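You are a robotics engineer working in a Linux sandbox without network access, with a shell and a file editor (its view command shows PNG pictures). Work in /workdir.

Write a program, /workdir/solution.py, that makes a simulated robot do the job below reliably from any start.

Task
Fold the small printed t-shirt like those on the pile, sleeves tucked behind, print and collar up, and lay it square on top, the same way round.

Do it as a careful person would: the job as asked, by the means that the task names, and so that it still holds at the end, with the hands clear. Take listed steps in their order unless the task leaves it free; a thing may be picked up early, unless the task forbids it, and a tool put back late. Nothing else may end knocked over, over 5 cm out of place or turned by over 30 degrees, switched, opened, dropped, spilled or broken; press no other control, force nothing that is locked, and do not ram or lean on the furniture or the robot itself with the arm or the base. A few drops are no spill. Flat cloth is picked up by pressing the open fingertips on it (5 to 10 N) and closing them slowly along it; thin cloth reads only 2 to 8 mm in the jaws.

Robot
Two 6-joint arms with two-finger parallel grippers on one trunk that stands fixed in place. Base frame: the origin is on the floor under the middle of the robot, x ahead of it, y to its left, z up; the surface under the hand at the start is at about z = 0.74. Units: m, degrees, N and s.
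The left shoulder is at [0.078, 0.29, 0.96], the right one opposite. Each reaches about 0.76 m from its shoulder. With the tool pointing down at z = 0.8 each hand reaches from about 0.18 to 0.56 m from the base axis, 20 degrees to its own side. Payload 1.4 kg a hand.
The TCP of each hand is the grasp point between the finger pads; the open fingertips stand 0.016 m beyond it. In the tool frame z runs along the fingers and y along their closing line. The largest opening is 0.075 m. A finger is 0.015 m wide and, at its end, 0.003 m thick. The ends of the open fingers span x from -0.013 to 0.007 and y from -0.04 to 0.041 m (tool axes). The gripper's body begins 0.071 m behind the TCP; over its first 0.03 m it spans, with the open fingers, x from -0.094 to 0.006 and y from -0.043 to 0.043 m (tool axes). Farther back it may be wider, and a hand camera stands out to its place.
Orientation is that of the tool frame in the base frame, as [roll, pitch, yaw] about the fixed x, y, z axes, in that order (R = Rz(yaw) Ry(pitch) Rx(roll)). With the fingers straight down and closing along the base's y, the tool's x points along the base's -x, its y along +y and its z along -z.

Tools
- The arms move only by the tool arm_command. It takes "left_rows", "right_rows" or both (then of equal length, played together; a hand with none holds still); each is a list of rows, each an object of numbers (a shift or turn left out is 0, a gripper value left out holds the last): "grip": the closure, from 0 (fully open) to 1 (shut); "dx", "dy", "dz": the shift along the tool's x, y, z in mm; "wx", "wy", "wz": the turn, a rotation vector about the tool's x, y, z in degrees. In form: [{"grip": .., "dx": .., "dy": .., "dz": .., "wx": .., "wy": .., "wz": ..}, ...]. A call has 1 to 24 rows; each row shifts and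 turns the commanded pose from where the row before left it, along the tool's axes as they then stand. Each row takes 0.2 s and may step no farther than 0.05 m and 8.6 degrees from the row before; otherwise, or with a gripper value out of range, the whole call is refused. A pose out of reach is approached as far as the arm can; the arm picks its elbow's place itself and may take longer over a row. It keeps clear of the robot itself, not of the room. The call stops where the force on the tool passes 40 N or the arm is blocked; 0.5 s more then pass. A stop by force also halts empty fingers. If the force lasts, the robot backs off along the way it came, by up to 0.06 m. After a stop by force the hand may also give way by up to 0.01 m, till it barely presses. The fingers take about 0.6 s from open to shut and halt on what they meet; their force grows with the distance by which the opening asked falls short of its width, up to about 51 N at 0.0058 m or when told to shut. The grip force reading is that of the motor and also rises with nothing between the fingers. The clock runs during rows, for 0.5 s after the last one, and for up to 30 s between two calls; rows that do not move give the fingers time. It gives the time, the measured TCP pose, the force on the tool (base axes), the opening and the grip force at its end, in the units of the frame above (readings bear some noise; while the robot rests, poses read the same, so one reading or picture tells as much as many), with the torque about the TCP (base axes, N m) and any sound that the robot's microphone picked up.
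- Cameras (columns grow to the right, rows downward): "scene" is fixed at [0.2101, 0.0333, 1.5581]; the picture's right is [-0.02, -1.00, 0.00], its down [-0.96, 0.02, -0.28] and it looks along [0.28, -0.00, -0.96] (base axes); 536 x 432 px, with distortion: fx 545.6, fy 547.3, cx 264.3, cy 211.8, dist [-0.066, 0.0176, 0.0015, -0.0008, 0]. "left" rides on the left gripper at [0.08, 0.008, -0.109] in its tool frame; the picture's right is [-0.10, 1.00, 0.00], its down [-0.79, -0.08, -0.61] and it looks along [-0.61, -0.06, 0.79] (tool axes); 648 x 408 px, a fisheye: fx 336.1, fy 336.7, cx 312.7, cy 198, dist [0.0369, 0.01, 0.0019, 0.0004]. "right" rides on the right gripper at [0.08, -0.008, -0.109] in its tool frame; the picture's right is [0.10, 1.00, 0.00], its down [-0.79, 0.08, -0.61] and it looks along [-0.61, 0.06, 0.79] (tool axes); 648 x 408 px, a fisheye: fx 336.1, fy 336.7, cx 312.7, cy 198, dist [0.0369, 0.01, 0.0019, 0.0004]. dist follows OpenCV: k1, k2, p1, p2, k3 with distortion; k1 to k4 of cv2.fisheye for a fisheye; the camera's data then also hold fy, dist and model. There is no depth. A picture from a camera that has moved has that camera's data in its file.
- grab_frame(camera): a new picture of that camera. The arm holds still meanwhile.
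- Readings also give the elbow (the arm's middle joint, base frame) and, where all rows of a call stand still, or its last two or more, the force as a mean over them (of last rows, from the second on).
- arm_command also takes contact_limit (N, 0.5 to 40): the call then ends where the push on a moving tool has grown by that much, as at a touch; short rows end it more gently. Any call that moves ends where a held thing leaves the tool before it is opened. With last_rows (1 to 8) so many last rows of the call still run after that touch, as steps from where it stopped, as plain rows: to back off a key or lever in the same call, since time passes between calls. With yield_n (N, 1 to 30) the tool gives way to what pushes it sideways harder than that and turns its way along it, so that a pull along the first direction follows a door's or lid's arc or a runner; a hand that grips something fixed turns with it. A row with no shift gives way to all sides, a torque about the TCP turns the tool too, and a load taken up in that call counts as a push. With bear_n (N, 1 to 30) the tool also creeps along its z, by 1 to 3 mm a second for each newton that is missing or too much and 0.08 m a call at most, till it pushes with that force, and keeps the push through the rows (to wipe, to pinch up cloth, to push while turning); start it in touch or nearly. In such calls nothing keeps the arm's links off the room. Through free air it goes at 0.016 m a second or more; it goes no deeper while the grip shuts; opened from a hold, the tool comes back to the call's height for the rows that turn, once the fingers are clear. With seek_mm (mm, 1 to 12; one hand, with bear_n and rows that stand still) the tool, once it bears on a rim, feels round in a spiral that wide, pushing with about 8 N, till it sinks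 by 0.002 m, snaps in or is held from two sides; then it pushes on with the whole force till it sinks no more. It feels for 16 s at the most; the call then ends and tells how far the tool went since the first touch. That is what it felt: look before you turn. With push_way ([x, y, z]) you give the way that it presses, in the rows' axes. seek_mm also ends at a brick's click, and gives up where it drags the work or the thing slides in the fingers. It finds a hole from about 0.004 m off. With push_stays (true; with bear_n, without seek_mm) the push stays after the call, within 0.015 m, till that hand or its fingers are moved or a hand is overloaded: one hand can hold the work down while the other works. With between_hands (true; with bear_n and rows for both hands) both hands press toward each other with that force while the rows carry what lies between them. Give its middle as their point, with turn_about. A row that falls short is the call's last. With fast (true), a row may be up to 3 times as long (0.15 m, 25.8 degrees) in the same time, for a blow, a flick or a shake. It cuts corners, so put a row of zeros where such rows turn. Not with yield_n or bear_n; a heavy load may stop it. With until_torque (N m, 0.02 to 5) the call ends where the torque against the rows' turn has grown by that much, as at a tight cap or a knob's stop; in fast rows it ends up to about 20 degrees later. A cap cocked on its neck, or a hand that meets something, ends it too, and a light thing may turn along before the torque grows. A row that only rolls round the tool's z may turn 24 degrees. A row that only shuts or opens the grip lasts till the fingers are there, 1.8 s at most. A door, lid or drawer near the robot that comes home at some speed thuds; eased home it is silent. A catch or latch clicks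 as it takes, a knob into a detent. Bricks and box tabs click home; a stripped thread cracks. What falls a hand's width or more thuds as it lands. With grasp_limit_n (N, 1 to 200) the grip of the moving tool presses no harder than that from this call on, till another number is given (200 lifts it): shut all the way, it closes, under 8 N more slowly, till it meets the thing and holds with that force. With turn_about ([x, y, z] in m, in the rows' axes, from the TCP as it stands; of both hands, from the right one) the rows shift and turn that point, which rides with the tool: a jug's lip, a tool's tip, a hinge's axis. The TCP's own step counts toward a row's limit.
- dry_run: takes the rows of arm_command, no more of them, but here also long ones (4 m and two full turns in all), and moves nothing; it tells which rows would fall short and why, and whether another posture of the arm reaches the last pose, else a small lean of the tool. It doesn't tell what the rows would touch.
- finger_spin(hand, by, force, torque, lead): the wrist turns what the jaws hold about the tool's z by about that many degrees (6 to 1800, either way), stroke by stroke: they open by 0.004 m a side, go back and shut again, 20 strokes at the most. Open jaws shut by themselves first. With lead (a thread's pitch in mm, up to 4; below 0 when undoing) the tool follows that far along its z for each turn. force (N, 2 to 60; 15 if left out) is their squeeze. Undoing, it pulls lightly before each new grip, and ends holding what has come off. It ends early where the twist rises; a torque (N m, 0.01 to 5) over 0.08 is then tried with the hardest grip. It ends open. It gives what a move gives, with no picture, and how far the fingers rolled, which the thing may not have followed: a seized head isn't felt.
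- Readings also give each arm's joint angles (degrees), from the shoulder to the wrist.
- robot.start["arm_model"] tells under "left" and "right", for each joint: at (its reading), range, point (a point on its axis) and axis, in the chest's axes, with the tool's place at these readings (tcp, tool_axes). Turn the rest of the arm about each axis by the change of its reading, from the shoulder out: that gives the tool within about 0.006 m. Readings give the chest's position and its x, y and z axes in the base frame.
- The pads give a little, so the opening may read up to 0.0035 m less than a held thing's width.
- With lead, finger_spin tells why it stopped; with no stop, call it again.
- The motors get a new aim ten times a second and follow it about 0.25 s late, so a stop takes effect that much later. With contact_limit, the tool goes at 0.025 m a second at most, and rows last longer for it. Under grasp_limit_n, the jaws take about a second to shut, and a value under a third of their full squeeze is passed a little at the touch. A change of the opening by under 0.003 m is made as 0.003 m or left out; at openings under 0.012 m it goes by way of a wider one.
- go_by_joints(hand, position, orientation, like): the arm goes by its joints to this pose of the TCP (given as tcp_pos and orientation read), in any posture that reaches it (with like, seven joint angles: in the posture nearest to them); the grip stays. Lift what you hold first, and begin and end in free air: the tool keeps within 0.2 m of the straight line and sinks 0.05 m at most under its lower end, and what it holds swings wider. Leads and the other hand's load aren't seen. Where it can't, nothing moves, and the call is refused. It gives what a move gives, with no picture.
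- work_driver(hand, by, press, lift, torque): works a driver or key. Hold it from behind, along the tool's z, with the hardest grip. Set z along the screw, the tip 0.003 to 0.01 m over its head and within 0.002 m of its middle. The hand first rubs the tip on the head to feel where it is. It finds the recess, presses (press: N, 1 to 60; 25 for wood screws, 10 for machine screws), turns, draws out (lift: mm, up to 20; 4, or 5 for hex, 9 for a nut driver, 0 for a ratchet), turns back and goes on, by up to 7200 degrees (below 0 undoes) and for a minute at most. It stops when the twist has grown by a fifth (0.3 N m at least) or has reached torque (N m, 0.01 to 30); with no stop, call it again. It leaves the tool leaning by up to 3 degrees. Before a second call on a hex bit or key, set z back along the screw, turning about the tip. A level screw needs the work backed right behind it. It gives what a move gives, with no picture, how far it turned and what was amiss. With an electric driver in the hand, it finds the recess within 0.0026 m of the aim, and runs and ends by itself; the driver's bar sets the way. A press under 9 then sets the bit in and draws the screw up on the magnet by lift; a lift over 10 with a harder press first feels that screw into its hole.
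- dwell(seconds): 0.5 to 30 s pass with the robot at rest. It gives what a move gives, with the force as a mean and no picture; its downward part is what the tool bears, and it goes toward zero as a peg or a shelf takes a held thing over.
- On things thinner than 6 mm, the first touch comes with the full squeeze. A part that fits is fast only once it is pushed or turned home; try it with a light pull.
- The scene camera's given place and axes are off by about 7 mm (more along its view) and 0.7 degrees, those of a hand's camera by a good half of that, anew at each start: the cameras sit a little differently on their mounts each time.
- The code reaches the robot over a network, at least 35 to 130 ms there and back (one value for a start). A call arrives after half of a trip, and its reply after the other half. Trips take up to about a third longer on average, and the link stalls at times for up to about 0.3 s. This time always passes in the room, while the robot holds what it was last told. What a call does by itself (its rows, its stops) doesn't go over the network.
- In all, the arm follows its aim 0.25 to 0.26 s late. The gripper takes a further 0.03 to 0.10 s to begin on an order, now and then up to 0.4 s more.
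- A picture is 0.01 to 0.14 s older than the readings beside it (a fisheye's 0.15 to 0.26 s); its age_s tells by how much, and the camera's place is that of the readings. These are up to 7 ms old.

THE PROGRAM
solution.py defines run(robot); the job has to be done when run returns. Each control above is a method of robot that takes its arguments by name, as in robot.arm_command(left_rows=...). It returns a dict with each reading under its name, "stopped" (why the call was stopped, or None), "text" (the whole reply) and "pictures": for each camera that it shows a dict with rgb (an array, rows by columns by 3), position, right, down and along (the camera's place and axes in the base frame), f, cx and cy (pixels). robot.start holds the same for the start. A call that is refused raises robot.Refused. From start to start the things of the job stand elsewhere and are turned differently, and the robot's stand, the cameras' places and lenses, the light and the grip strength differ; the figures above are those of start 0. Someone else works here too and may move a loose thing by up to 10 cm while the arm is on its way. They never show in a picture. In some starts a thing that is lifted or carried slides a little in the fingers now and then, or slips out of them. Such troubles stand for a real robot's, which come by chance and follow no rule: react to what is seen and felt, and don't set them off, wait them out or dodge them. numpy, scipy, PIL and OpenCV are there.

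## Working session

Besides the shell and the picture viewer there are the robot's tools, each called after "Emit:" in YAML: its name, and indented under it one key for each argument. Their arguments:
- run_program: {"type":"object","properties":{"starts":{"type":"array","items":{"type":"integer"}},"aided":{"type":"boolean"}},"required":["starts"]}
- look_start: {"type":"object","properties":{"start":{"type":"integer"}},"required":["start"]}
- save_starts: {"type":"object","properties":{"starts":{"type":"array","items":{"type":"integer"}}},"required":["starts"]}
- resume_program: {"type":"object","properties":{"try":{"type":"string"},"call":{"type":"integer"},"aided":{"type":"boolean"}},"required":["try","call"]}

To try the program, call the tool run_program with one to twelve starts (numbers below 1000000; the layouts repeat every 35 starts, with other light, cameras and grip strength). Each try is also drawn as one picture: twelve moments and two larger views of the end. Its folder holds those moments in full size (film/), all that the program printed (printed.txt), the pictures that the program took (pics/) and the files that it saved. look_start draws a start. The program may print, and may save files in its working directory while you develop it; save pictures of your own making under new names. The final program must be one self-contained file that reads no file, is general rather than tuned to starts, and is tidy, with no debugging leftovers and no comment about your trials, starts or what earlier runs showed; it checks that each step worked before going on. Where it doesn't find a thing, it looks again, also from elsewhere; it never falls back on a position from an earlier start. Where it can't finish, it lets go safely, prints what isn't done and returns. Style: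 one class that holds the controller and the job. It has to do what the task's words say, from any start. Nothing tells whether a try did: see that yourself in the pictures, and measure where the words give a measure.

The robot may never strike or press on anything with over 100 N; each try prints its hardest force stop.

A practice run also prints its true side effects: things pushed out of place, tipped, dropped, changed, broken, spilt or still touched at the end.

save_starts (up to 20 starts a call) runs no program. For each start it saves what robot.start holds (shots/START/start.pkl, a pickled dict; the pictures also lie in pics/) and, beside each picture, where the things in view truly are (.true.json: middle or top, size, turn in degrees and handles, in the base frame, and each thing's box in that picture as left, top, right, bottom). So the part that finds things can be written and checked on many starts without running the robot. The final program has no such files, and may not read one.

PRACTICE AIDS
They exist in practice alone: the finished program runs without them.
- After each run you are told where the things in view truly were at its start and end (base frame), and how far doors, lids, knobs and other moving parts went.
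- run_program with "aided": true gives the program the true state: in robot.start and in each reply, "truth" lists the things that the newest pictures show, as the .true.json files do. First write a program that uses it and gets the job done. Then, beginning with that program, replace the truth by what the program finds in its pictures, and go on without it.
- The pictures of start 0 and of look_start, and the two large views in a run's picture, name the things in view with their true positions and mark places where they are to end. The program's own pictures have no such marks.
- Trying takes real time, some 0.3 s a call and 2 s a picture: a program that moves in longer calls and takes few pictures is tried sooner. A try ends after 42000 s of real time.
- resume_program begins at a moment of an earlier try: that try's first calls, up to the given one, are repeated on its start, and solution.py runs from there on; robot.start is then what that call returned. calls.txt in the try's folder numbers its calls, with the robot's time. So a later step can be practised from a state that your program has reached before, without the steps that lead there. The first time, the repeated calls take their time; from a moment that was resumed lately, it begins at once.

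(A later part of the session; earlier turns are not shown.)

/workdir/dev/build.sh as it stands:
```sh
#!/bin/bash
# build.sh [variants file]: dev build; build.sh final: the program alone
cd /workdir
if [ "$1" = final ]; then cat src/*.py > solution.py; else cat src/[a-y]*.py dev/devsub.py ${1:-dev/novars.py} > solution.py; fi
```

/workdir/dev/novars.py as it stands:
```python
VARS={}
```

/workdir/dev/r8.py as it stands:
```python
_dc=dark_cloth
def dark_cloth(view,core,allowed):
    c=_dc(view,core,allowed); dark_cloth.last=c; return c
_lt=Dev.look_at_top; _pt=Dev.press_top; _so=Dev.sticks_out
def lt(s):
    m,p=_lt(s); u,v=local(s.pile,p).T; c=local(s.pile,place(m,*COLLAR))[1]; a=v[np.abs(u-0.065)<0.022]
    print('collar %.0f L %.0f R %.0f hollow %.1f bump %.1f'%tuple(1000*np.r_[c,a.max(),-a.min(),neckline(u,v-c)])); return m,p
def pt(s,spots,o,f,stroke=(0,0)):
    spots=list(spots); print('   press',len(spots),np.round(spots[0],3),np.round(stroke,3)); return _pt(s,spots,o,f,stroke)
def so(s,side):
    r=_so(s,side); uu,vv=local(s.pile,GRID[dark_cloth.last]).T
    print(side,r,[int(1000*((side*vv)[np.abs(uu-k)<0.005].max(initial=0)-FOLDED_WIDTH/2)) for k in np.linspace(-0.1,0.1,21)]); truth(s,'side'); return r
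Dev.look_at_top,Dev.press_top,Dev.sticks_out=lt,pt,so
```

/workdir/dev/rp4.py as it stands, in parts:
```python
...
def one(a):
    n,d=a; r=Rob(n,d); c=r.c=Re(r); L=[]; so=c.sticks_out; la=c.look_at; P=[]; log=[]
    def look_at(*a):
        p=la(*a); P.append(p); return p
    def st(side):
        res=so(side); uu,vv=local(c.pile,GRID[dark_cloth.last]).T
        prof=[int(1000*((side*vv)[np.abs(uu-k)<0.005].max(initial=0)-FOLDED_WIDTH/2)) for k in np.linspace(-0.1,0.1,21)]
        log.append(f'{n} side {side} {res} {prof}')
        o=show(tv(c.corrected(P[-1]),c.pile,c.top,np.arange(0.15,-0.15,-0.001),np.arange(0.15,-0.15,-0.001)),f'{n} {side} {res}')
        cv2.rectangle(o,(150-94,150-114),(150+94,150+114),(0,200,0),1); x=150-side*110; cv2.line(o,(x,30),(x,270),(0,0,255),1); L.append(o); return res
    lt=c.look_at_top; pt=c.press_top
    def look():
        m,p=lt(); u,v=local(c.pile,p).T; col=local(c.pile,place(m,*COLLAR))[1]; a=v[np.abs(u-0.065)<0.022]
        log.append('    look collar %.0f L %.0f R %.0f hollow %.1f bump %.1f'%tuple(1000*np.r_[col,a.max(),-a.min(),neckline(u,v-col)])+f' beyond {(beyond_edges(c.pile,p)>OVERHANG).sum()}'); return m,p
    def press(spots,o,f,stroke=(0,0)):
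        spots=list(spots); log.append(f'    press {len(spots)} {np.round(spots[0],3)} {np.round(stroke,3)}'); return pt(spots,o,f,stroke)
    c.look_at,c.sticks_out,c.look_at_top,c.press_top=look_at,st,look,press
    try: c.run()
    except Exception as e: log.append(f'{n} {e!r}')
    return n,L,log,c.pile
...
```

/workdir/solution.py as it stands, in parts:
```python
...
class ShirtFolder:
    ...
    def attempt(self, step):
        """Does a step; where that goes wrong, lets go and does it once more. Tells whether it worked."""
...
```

View /workdir/dev/top75.png

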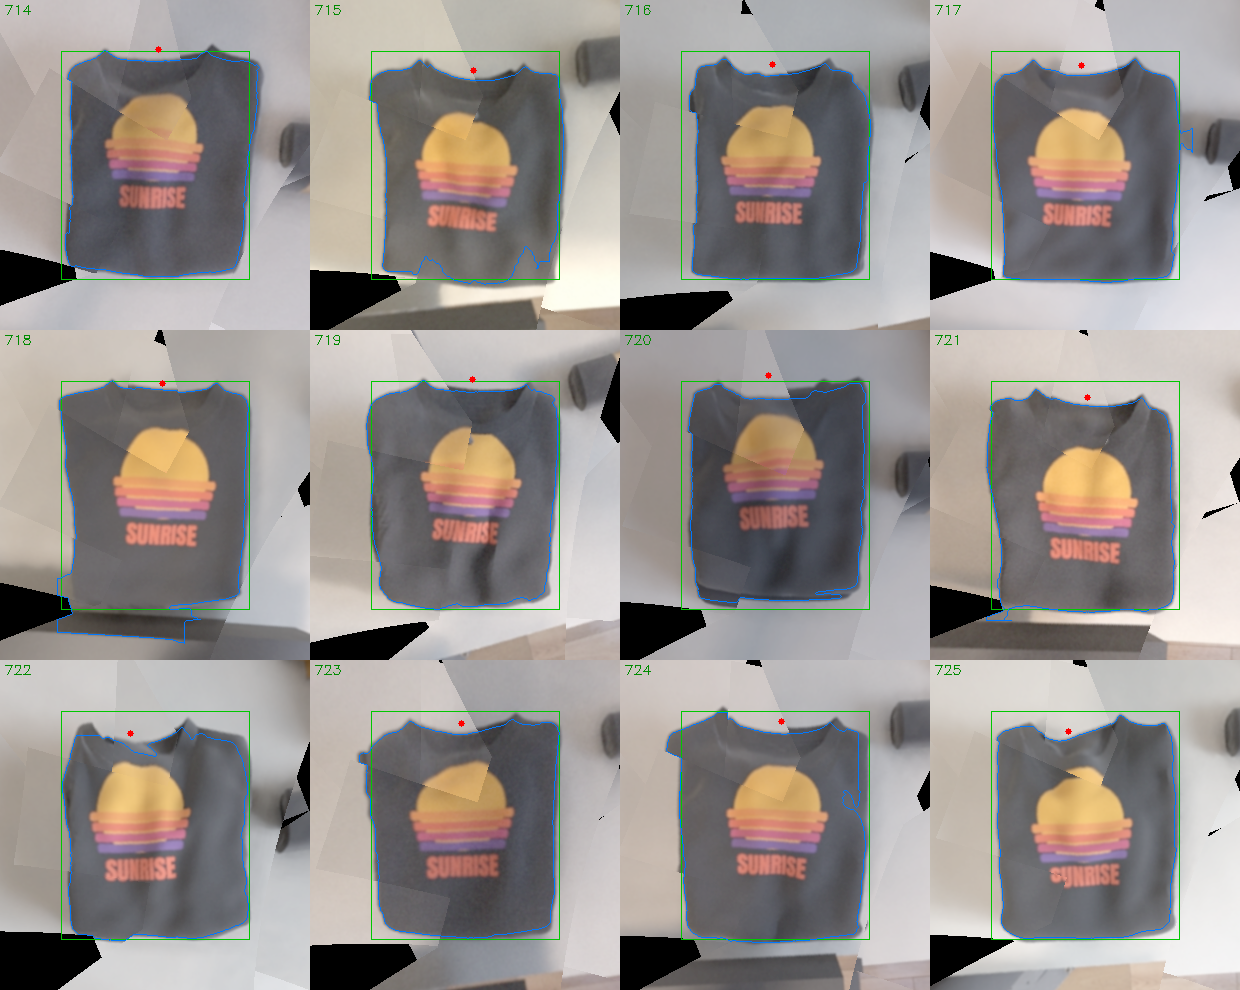

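View /workdir/dev/raw_sheet.png

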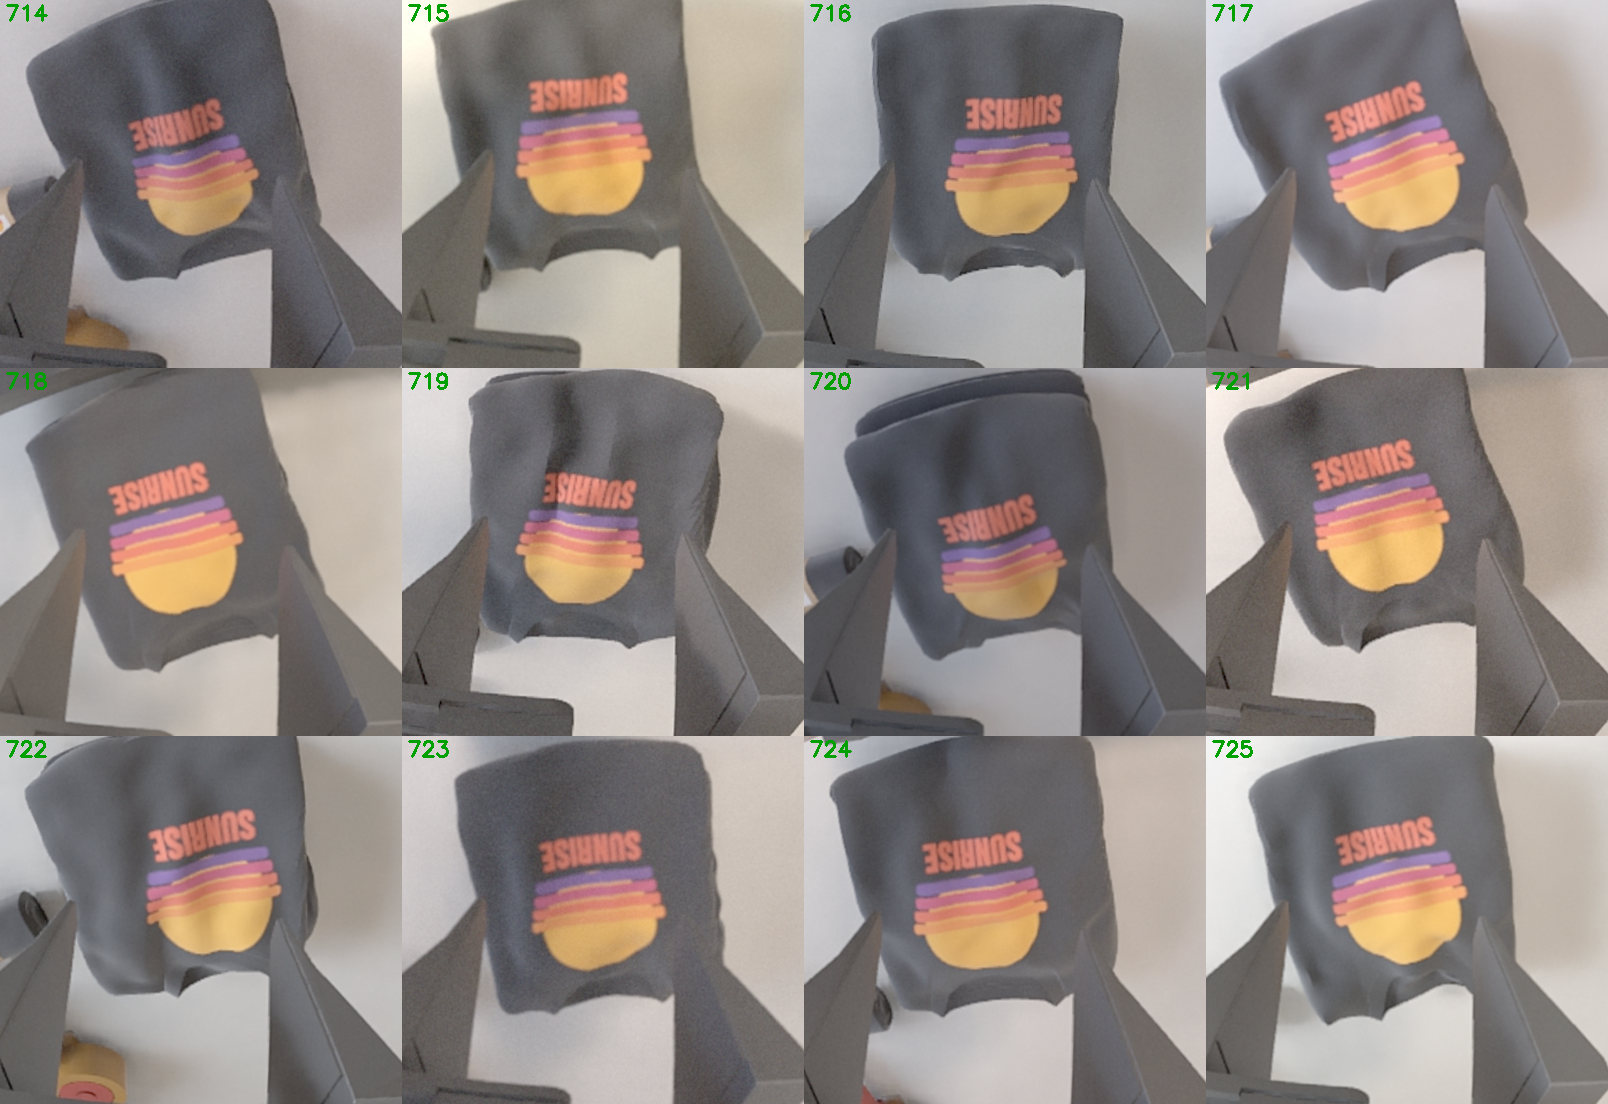

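```bash
cd /workdir; sed -e 's/sticks_out/overhang/g' -e "s/{n} side {side} {res}/{n} side {side} {res and np.round(res,3)}/" -e "s/f'{n} {side} {res}'/f'{n} {side} {bool(res)}'/" dev/rp4.py > dev/rp8.py; timeout 500 python3 dev/rp8.py 75 2>&1 | grep -v 'lies folded'
```

```text
===== 714 [ 0.424 -0.484  6.375]
    look collar -9 L 82 R 100 hollow 12.1 bump 0.0 beyond 0
    press 1 [0.065 0.044] [0.005 0.02 ]
    look collar -2 L 84 R 99 hollow 10.8 bump 0.0 beyond 0
    press 8 [-0.08  -0.045] [0 0]
714 side 1 None [-13, -12, -12, -11, -11, -12, -11, -10, -9, -9, -8, -8, -8, -7, -6, -7, -6, -7, -8, -7, -8]
714 side -1 None [4, 3, 4, 4, 3, 4, 4, 5, 5, -2, -1, 0, 2, 3, 7, 8, 9, 10, 11, 12, 11]
    look collar -1 L 84 R 100 hollow 9.7 bump 0.8 beyond 0
    look collar -2 L 85 R 100 hollow 8.8 bump 0.8 beyond 0
    look collar 2 L 91 R 92 hollow 9.9 bump 0.1 beyond 0
===== 715 [ 0.307 -0.382 -4.181]
    look collar -3 L 89 R 95 hollow 14.2 bump -1.0 beyond 0
    press 8 [-0.08  -0.045] [0 0]
715 side 1 None [-94, -94, -8, -7, -8, -8, -7, -6, -6, -7, -6, -5, -6, -6, -5, -5, -6, -3, -2, -2, -5]
715 side -1 None [-94, -94, -94, -4, -5, -3, -4, -3, -2, -1, 0, 1, 2, 3, 3, 2, 2, 1, 0, 0, -2]
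    look collar -0 L 91 R 95 hollow 11.9 bump -0.2 beyond 0
===== 716 [ 0.351 -0.361 -8.223]
    look collar 2 L 83 R 90 hollow 19.3 bump 1.0 beyond 0
    press 8 [-0.08  -0.045] [0 0]
716 side 1 None [-10, -10, -9, -9, -8, -8, -8, -7, -7, -6, -6, -5, -5, -5, -5, -5, -4, -4, -6, -16, -17]
716 side -1 None [2, 2, 1, 2, 1, 2, 4, 4, 4, 6, -5, -5, 8, 10, 10, 9, -1, -1, -4, -8, -17]
    look collar 3 L 83 R 90 hollow 10.8 bump 1.1 beyond 0
    look collar 3 L 83 R 90 hollow 11.7 bump 2.8 beyond 0
    look collar 8 L 87 R 86 hollow 8.6 bump 1.0 beyond 0
===== 717 [ 0.408 -0.327  5.875]
    look collar 13 L 93 R 82 hollow 10.7 bump 4.1 beyond 0
    press 1 [ 0.065 -0.04 ] [ 0.005 -0.02 ]
    look collar 2 L 87 R 90 hollow 13.5 bump -0.2 beyond 0
    press 8 [-0.08  -0.045] [0 0]
717 side 1 None [-10, -9, -8, -9, -8, -9, -8, -7, -8, -7, -8, -7, -7, -5, -6, -5, -5, -4, -3, -3, -6]
717 side -1 None [2, 2, 2, 0, 2, 1, -4, -1, -1, -1, 3, 7, 8, 4, 8, 7, 3, 1, 0, -2, -11]
    look collar 7 L 89 R 90 hollow 14.2 bump -0.2 beyond 0
===== 718 [ 0.282 -0.266  3.76 ]
    look collar -10 L 91 R 88 hollow 8.8 bump 0.0 beyond 0
    press 8 [-0.08  -0.045] [0 0]
718 side 1 None [-94, -94, -94, -94, -94, -9, -5, -4, -4, -5, -4, -4, -5, -4, -4, -5, -5, -4, 0, 1, 3]
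718 side -1 None [-94, -94, -94, -94, -2, 2, 3, 1, 2, 3, 3, 4, 5, 5, 6, 6, 5, 2, 3, 3, 1]
    look collar -11 L 89 R 90 hollow 7.4 bump 0.1 beyond 0
===== 719 [  0.368  -0.419 -15.997]
    look collar 10 L 104 R 72 hollow 13.2 bump -0.8 beyond 0
    press 1 [ 0.065 -0.043] [ 0.005 -0.026]
    look collar -6 L 95 R 90 hollow 11.0 bump 0.0 beyond 0
    press 8 [-0.08  -0.045] [0 0]
719 side 1 None [-10, -9, -7, -6, -5, -4, -1, 1, 2, 3, 3, 2, 1, 0, -2, 0, 0, 1, 4, 3, 3]
719 side -1 None [2, 2, 2, 2, 1, 1, 2, -1, 3, 4, 5, -3, -2, 4, 6, 5, 2, 0, -1, -1, -5]
    look collar -9 L 96 R 89 hollow 7.2 bump 0.1 beyond 0
    look collar -9 L 96 R 89 hollow 7.7 bump 0.1 beyond 0
    look collar -9 L 99 R 90 hollow 10.4 bump 0.3 beyond 0
===== 720 [ 0.441 -0.43  -1.426]
    look collar -1 L 81 R 85 hollow 3.1 bump 13.0 beyond 0
    press 1 [0.065 0.052] [0.005 0.032]
    look collar 11 L 83 R 79 hollow 7.6 bump 5.0 beyond 0
    press 1 [ 0.065 -0.042] [ 0.005 -0.035]
    look collar -10 L 77 R 95 hollow 8.7 bump 8.0 beyond 0
    press 1 [0.065 0.043] [0.005 0.034]
    look collar 8 L 81 R 89 hollow 11.6 bump 0.0 beyond 0
    press 8 [-0.08  -0.045] [0 0]
720 side 1 None [-13, -13, -12, -12, -12, -12, -11, -9, -9, -9, -8, -8, -8, -8, -7, -7, -7, -7, -9, -10, -12]
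720 side -1 None [2, 2, 4, 3, 3, 3, 3, 4, 4, 6, 6, 1, -4, -4, -2, -3, -3, -3, -3, -4, -4]
    look collar 6 L 83 R 87 hollow 9.6 bump 0.0 beyond 0
    look collar 6 L 83 R 90 hollow 9.4 bump 1.0 beyond 0
    look collar 11 L 89 R 83 hollow 9.9 bump 1.0 beyond 0
===== 721 [ 0.296 -0.357  2.53 ]
    look collar -4 L 97 R 84 hollow 10.4 bump 1.9 beyond 0
    press 8 [-0.08  -0.045] [0 0]
721 side 1 None [-94, -94, -94, -94, -9, -7, -7, -6, -6, -7, -3, -2, 1, 3, 4, 6, 7, 7, 6, 2, -1]
721 side -1 None [-94, -94, -94, 1, 2, 2, 3, 3, 4, 4, 0, -10, -10, 6, 4, 5, 3, -9, -9, -13, -94]
    look collar -1 L 93 R 83 hollow 9.9 bump 0.0 beyond 0
===== 722 [ 0.461 -0.344 -4.247]
    look collar 38 L 97 R 67 hollow -5.3 bump 12.0 beyond 0
    press 1 [ 0.065 -0.015] [ 0.005 -0.035]
    look collar 18 L 89 R 92 hollow 5.4 bump 2.8 beyond 0
    press 1 [ 0.065 -0.035] [ 0.005 -0.017]
    look collar 17 L 87 R 94 hollow 6.4 bump 1.1 beyond 0
    press 8 [-0.08  -0.045] [0 0]
722 side 1 None [-12, -11, -10, -11, -11, -10, -9, -8, -6, -3, 0, 0, 2, 3, 4, 4, 3, -2, -11, -14, -15]
722 side -1 None [4, 3, 4, 3, 3, 3, 3, 4, 4, 5, 6, 6, 6, 6, 7, 7, 4, 0, -5, -9, -30]
    look collar 23 L 89 R 86 hollow 16.6 bump 6.0 beyond 0
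    look collar 23 L 89 R 86 hollow 18.6 bump 8.0 beyond 0
    look collar 21 L 91 R 86 hollow 16.5 bump -0.9 beyond 248
===== 723 [ 0.329 -0.398 -6.304]
    look collar 3 L 95 R 89 hollow 16.4 bump 0.0 beyond 0
    press 8 [-0.08  -0.045] [0 0]
723 side 1 None [-13, -12, -13, -12, -9, -8, -7, -5, -2, -2, -2, -1, 3, 6, 7, 8, 7, 6, 5, -1, -10]
723 side -1 None [-6, 2, 3, 3, 3, 4, 5, 4, 5, 6, 7, 8, 8, 9, 9, 10, 5, 1, 1, 1, 2]
    look collar 2 L 95 R 91 hollow 15.0 bump 0.1 beyond 0
    look collar 0 L 97 R 93 hollow 12.4 bump 0.1 beyond 0
    look collar 10 L 109 R 87 hollow 14.3 bump 0.1 beyond 0
===== 724 [ 0.3   -0.38  -4.832]
    look collar -7 L 98 R 77 hollow 8.8 bump 7.1 beyond 0
    press 1 [ 0.065 -0.06 ] [ 0.005 -0.034]
    look collar -19 L 94 R 98 hollow 10.9 bump 0.1 beyond 0
    press 1 [0.065 0.034] [0.005 0.02 ]
    look collar -7 L 99 R 90 hollow 10.9 bump -0.0 beyond 0
    press 8 [-0.08  -0.045] [0 0]
724 side 1 None [-94, -94, -10, -7, -8, -7, -6, -6, -5, -2, -1, 1, 2, 5, 7, 8, 9, 8, 6, 1, -13]
724 side -1 None [-94, -94, -94, -29, -3, 1, 3, 2, 0, 0, 0, 0, 0, 1, 2, 5, 4, 1, 1, 0, 0]
    look collar -2 L 100 R 89 hollow 10.2 bump 0.0 beyond 0
===== 725 [ 0.361 -0.398 -0.738]
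    look collar 9 L 88 R 82 hollow 17.3 bump 1.0 beyond 0
    press 8 [-0.08  -0.045] [0 0]
725 side 1 None [-14, -14, -14, -14, -13, -13, -11, -11, -11, -11, -9, -9, -8, -8, -8, -8, -8, -8, -8, -8, -7]
725 side -1 None [3, 3, 3, 3, 3, 4, 4, 4, 6, 8, 8, 8, 10, 5, 0, -2, -2, -2, -2, -2, -4]
    look collar 10 L 88 R 82 hollow 13.4 bump 1.0 beyond 0
    look collar 10 L 86 R 84 hollow 13.4 bump 1.0 beyond 0
    look collar 15 L 92 R 78 hollow 13.4 bump 1.0 beyond 0
```

View /workdir/dev/sheet.png

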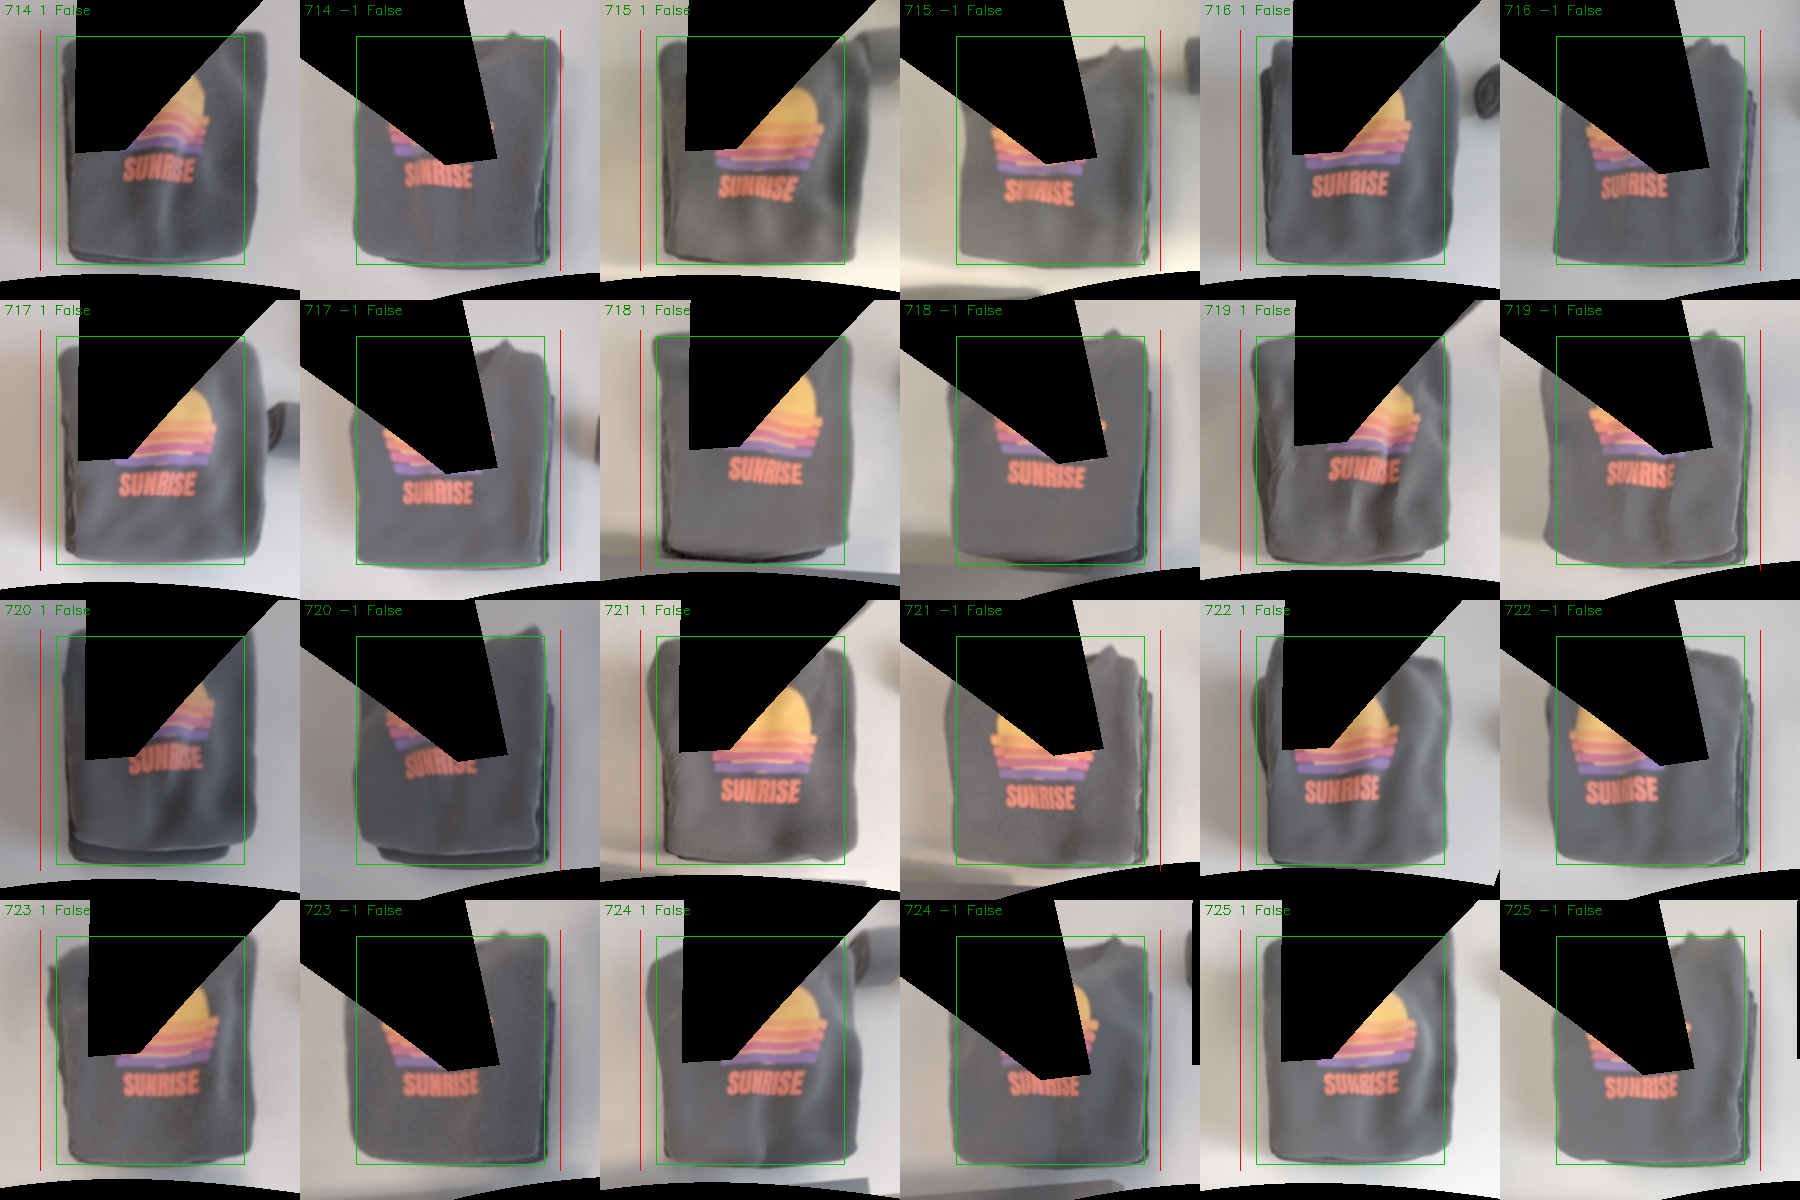

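View /workdir/runs/075_start720/film.png

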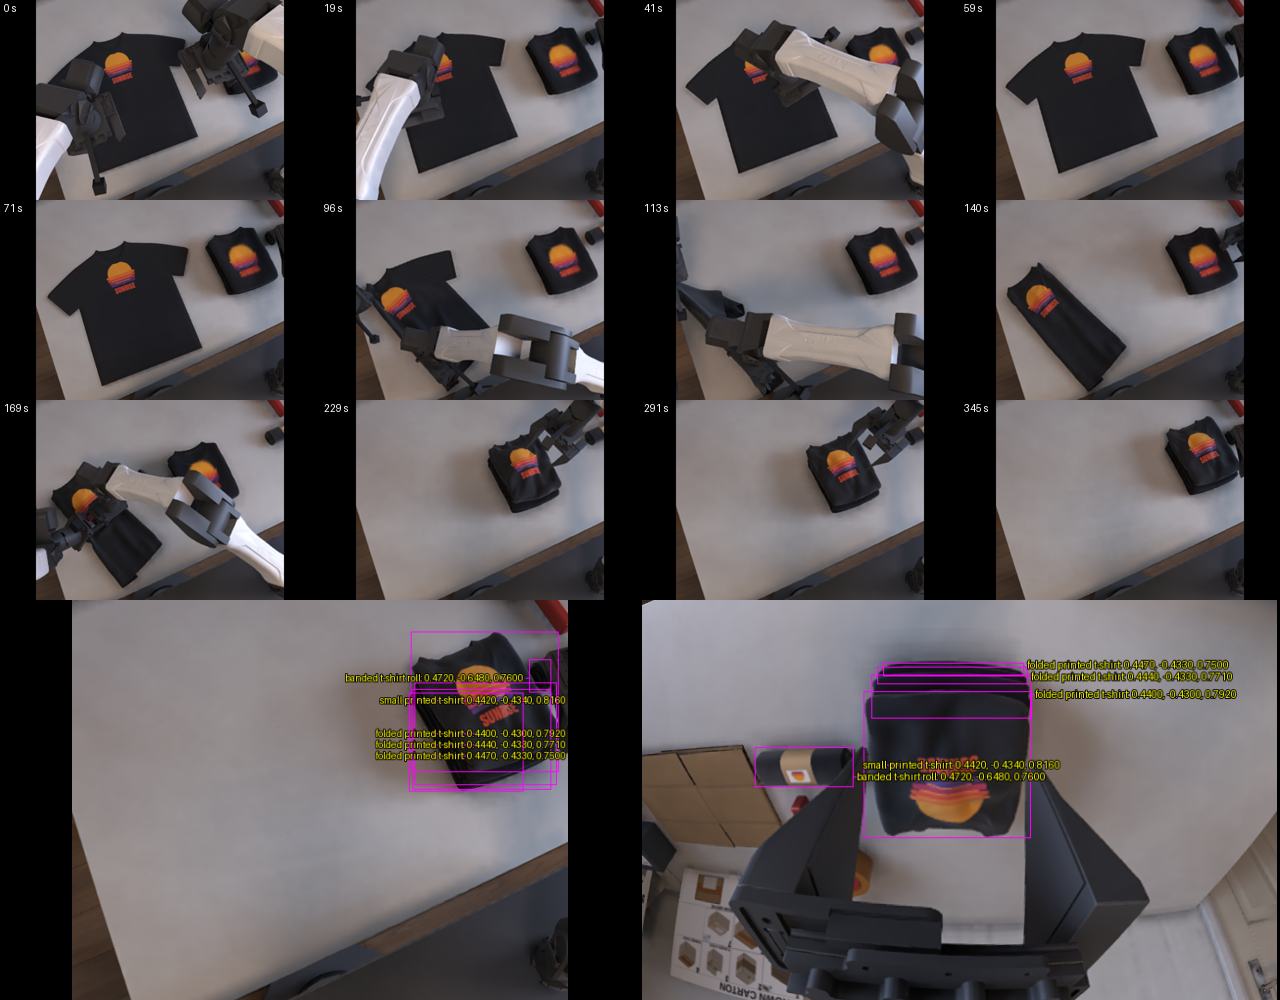

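View /workdir/runs/075_start722/film.png

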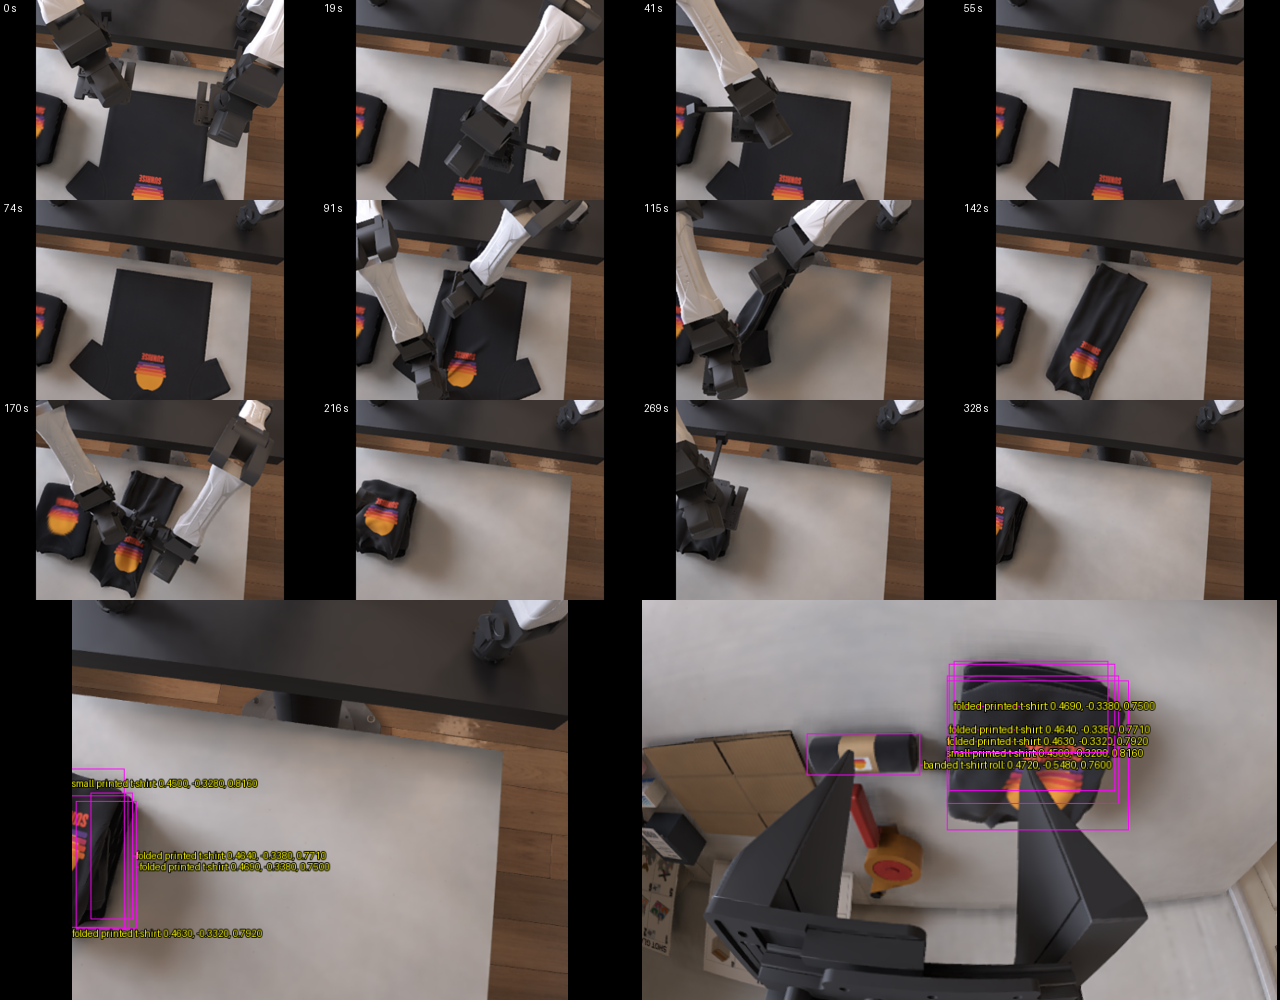

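```bash
cd /workdir; sed -e 's/sticks_out/overhang/g' dev/r8.py > dev/r9.py; cat > dev/j1.py <<'EOF'
def JOB(s):
    print('make_neat worked:',s.attempt(s.make_neat))
EOF
cat dev/states.py dev/res_head.py dev/r9.py dev/j1.py > /tmp/vars.py; dev/build.sh /tmp/vars.py; python3 -m py_compile solution.py && echo built
```

```text
built
```

Emit:
resume_program:
  try: "070_start702"
  call: 120
  aided: true

```text
start 702: the program ran to its end; ended at 358 s after 78 calls; force stops 0; side effects: none; picture: runs/077_start702/film.png
truly, at the start (base frame, m): small printed t-shirt middle [0.513, 0.005, 0.742], its own corners (two of the hem, then the upper outer ends) [[0.289, 0.182, 0.742], [0.274, -0.151, 0.742], [0.616, -0.252, 0.743], [0.639, 0.252, 0.743]], the middle of its top edge [0.716, -0.004, 0.742], 100% lying open; folded printed t-shirt middle [0.346, -0.385, 0.792], turned -87.0 degrees; folded printed t-shirt middle [0.353, -0.388, 0.771], turned -86.0 degrees; folded printed t-shirt middle [0.358, -0.384, 0.75], turned -89.0 degrees
truly, at the end (base frame, m): small printed t-shirt middle [0.333, -0.384, 0.814], its own corners (two of the hem, then the upper outer ends) [[0.414, -0.36, 0.806], [0.42, -0.43, 0.811], [0.362, -0.388, 0.809], [0.425, -0.387, 0.807]], the middle of its top edge [0.449, -0.388, 0.804], 28% lying open; folded printed t-shirt middle [0.346, -0.385, 0.792], turned -87.0 degrees; folded printed t-shirt middle [0.353, -0.389, 0.771], turned -86.0 degrees; folded printed t-shirt middle [0.358, -0.384, 0.75], turned -89.0 degrees; banded t-shirt roll middle [0.422, -0.598, 0.76], turned -89.0 degrees
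truly, parts that move: brown carton left bottom flap turns from 90 (shut) to 0 (open) degrees: 0 at the start, 0 to 0 on the way, 0 at the end; brown carton left wall turns from 90 (shut) to 0 (open) degrees: 2 at the start, 2 to 2 on the way, 2 at the end; brown carton front bottom flap turns from 90 (shut) to 0 (open) degrees: 0 at the start, 0 to 0 on the way, 0 at the end; brown carton left top flap turns from 90 (shut) to 0 (open) degrees: 0 at the start, 0 to 0 on the way, 0 at the end; brown carton front top flap turns from 90 (shut) to 0 (open) degrees: 0 at the start, 0 to 0 on the way, 0 at the end
collar 1 L 110 R 79 hollow 11.0 bump 0.0
   press 1 [ 0.065 -0.052] [ 0.005 -0.02 ]
collar -9 L 106 R 84 hollow 8.5 bump 0.9
   press 8 [-0.08  -0.045] [0 0]
1 (1, np.float64(0.07), np.float64(0.022274581541928726)) [-9, -8, -8, -9, -8, -8, -7, -6, -4, -1, 2, 7, 8, 14, 17, 19, 20, 22, 21, 11, -94]
side     top 30 mid [-15, 5] 12 neck [99, 0] 2 corners [[-113, 85], [-112, -85], [75, 123], [91, -80]] hem [[66, 35], [71, -47]] pile [ 2. -7.]
-1 None [3, 2, 2, 2, -10, -10, -11, -12, -10, -9, 3, 4, 4, 0, 5, 6, 4, -2, -10, -13, -21]
side     top 30 mid [-15, 5] 12 neck [99, 0] 2 corners [[-113, 85], [-112, -85], [75, 123], [91, -80]] hem [[66, 35], [71, -47]] pile [ 2. -7.]
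   press 1 [0.055 0.072] [ 0.    -0.046]
collar -12 L 86 R 86 hollow 7.9 bump 5.0
   press 1 [0.065 0.041] [0.005 0.035]
collar -11 L 95 R 84 hollow 7.2 bump 0.0
   press 8 [-0.08  -0.045] [0 0]
1 None [-9, -8, -8, -9, -8, -8, -7, -7, -6, -5, -3, 0, 2, 4, 7, 9, 10, 11, 11, 9, -3]
side     top 29 mid [-13, 2] 12 neck [103, -8] 2 corners [[-113, -84], [-106, 88], [90, -86], [90, 107]] hem [[69, 21], [72, -49]] pile [ 2. -7.]
-1 None [3, 1, 2, 3, 1, 2, -1, -10, -7, 2, 5, 5, 6, -6, 3, 6, 4, -6, -7, -9, -17]
side     top 29 mid [-13, 2] 12 neck [103, -8] 2 corners [[-113, -84], [-106, 88], [90, -86], [90, 107]] hem [[69, 21], [72, -49]] pile [ 2. -7.]
collar -7 L 97 R 87 hollow 8.8 bump 0.0
make_neat worked: True
```

```bash
cd /workdir; dev/build.sh final; cmp solution.py solution_075.py && echo "final restored"
```

```text
final restored
```

```bash
cd /workdir; cmp solution.py solution_075.py && python3 -m py_compile solution.py && echo ok; grep -nE "open\(|truth|pickle|json|sticks_out|import os|^class |^def run|print\(" solution.py; wc -l solution.py
```

```text
ok
103:class Trouble(Exception):
107:class Blocked(Trouble):
259:def nearest_print(view, point):
289:class ShirtFolder:
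694:            found = nearest_print(top_view(self.corrected(picture), top), pile)
744:        found = nearest_print(functools.reduce(filled, views), self.pile)
1093:                print(f"Trouble in '{title(step)}': {trouble}")
1104:        print('Not done: ' + ', '.join(map(title, undone)) if undone else 'The shirt lies folded on the pile.')
1107:def run(robot):
1108 solution.py
```

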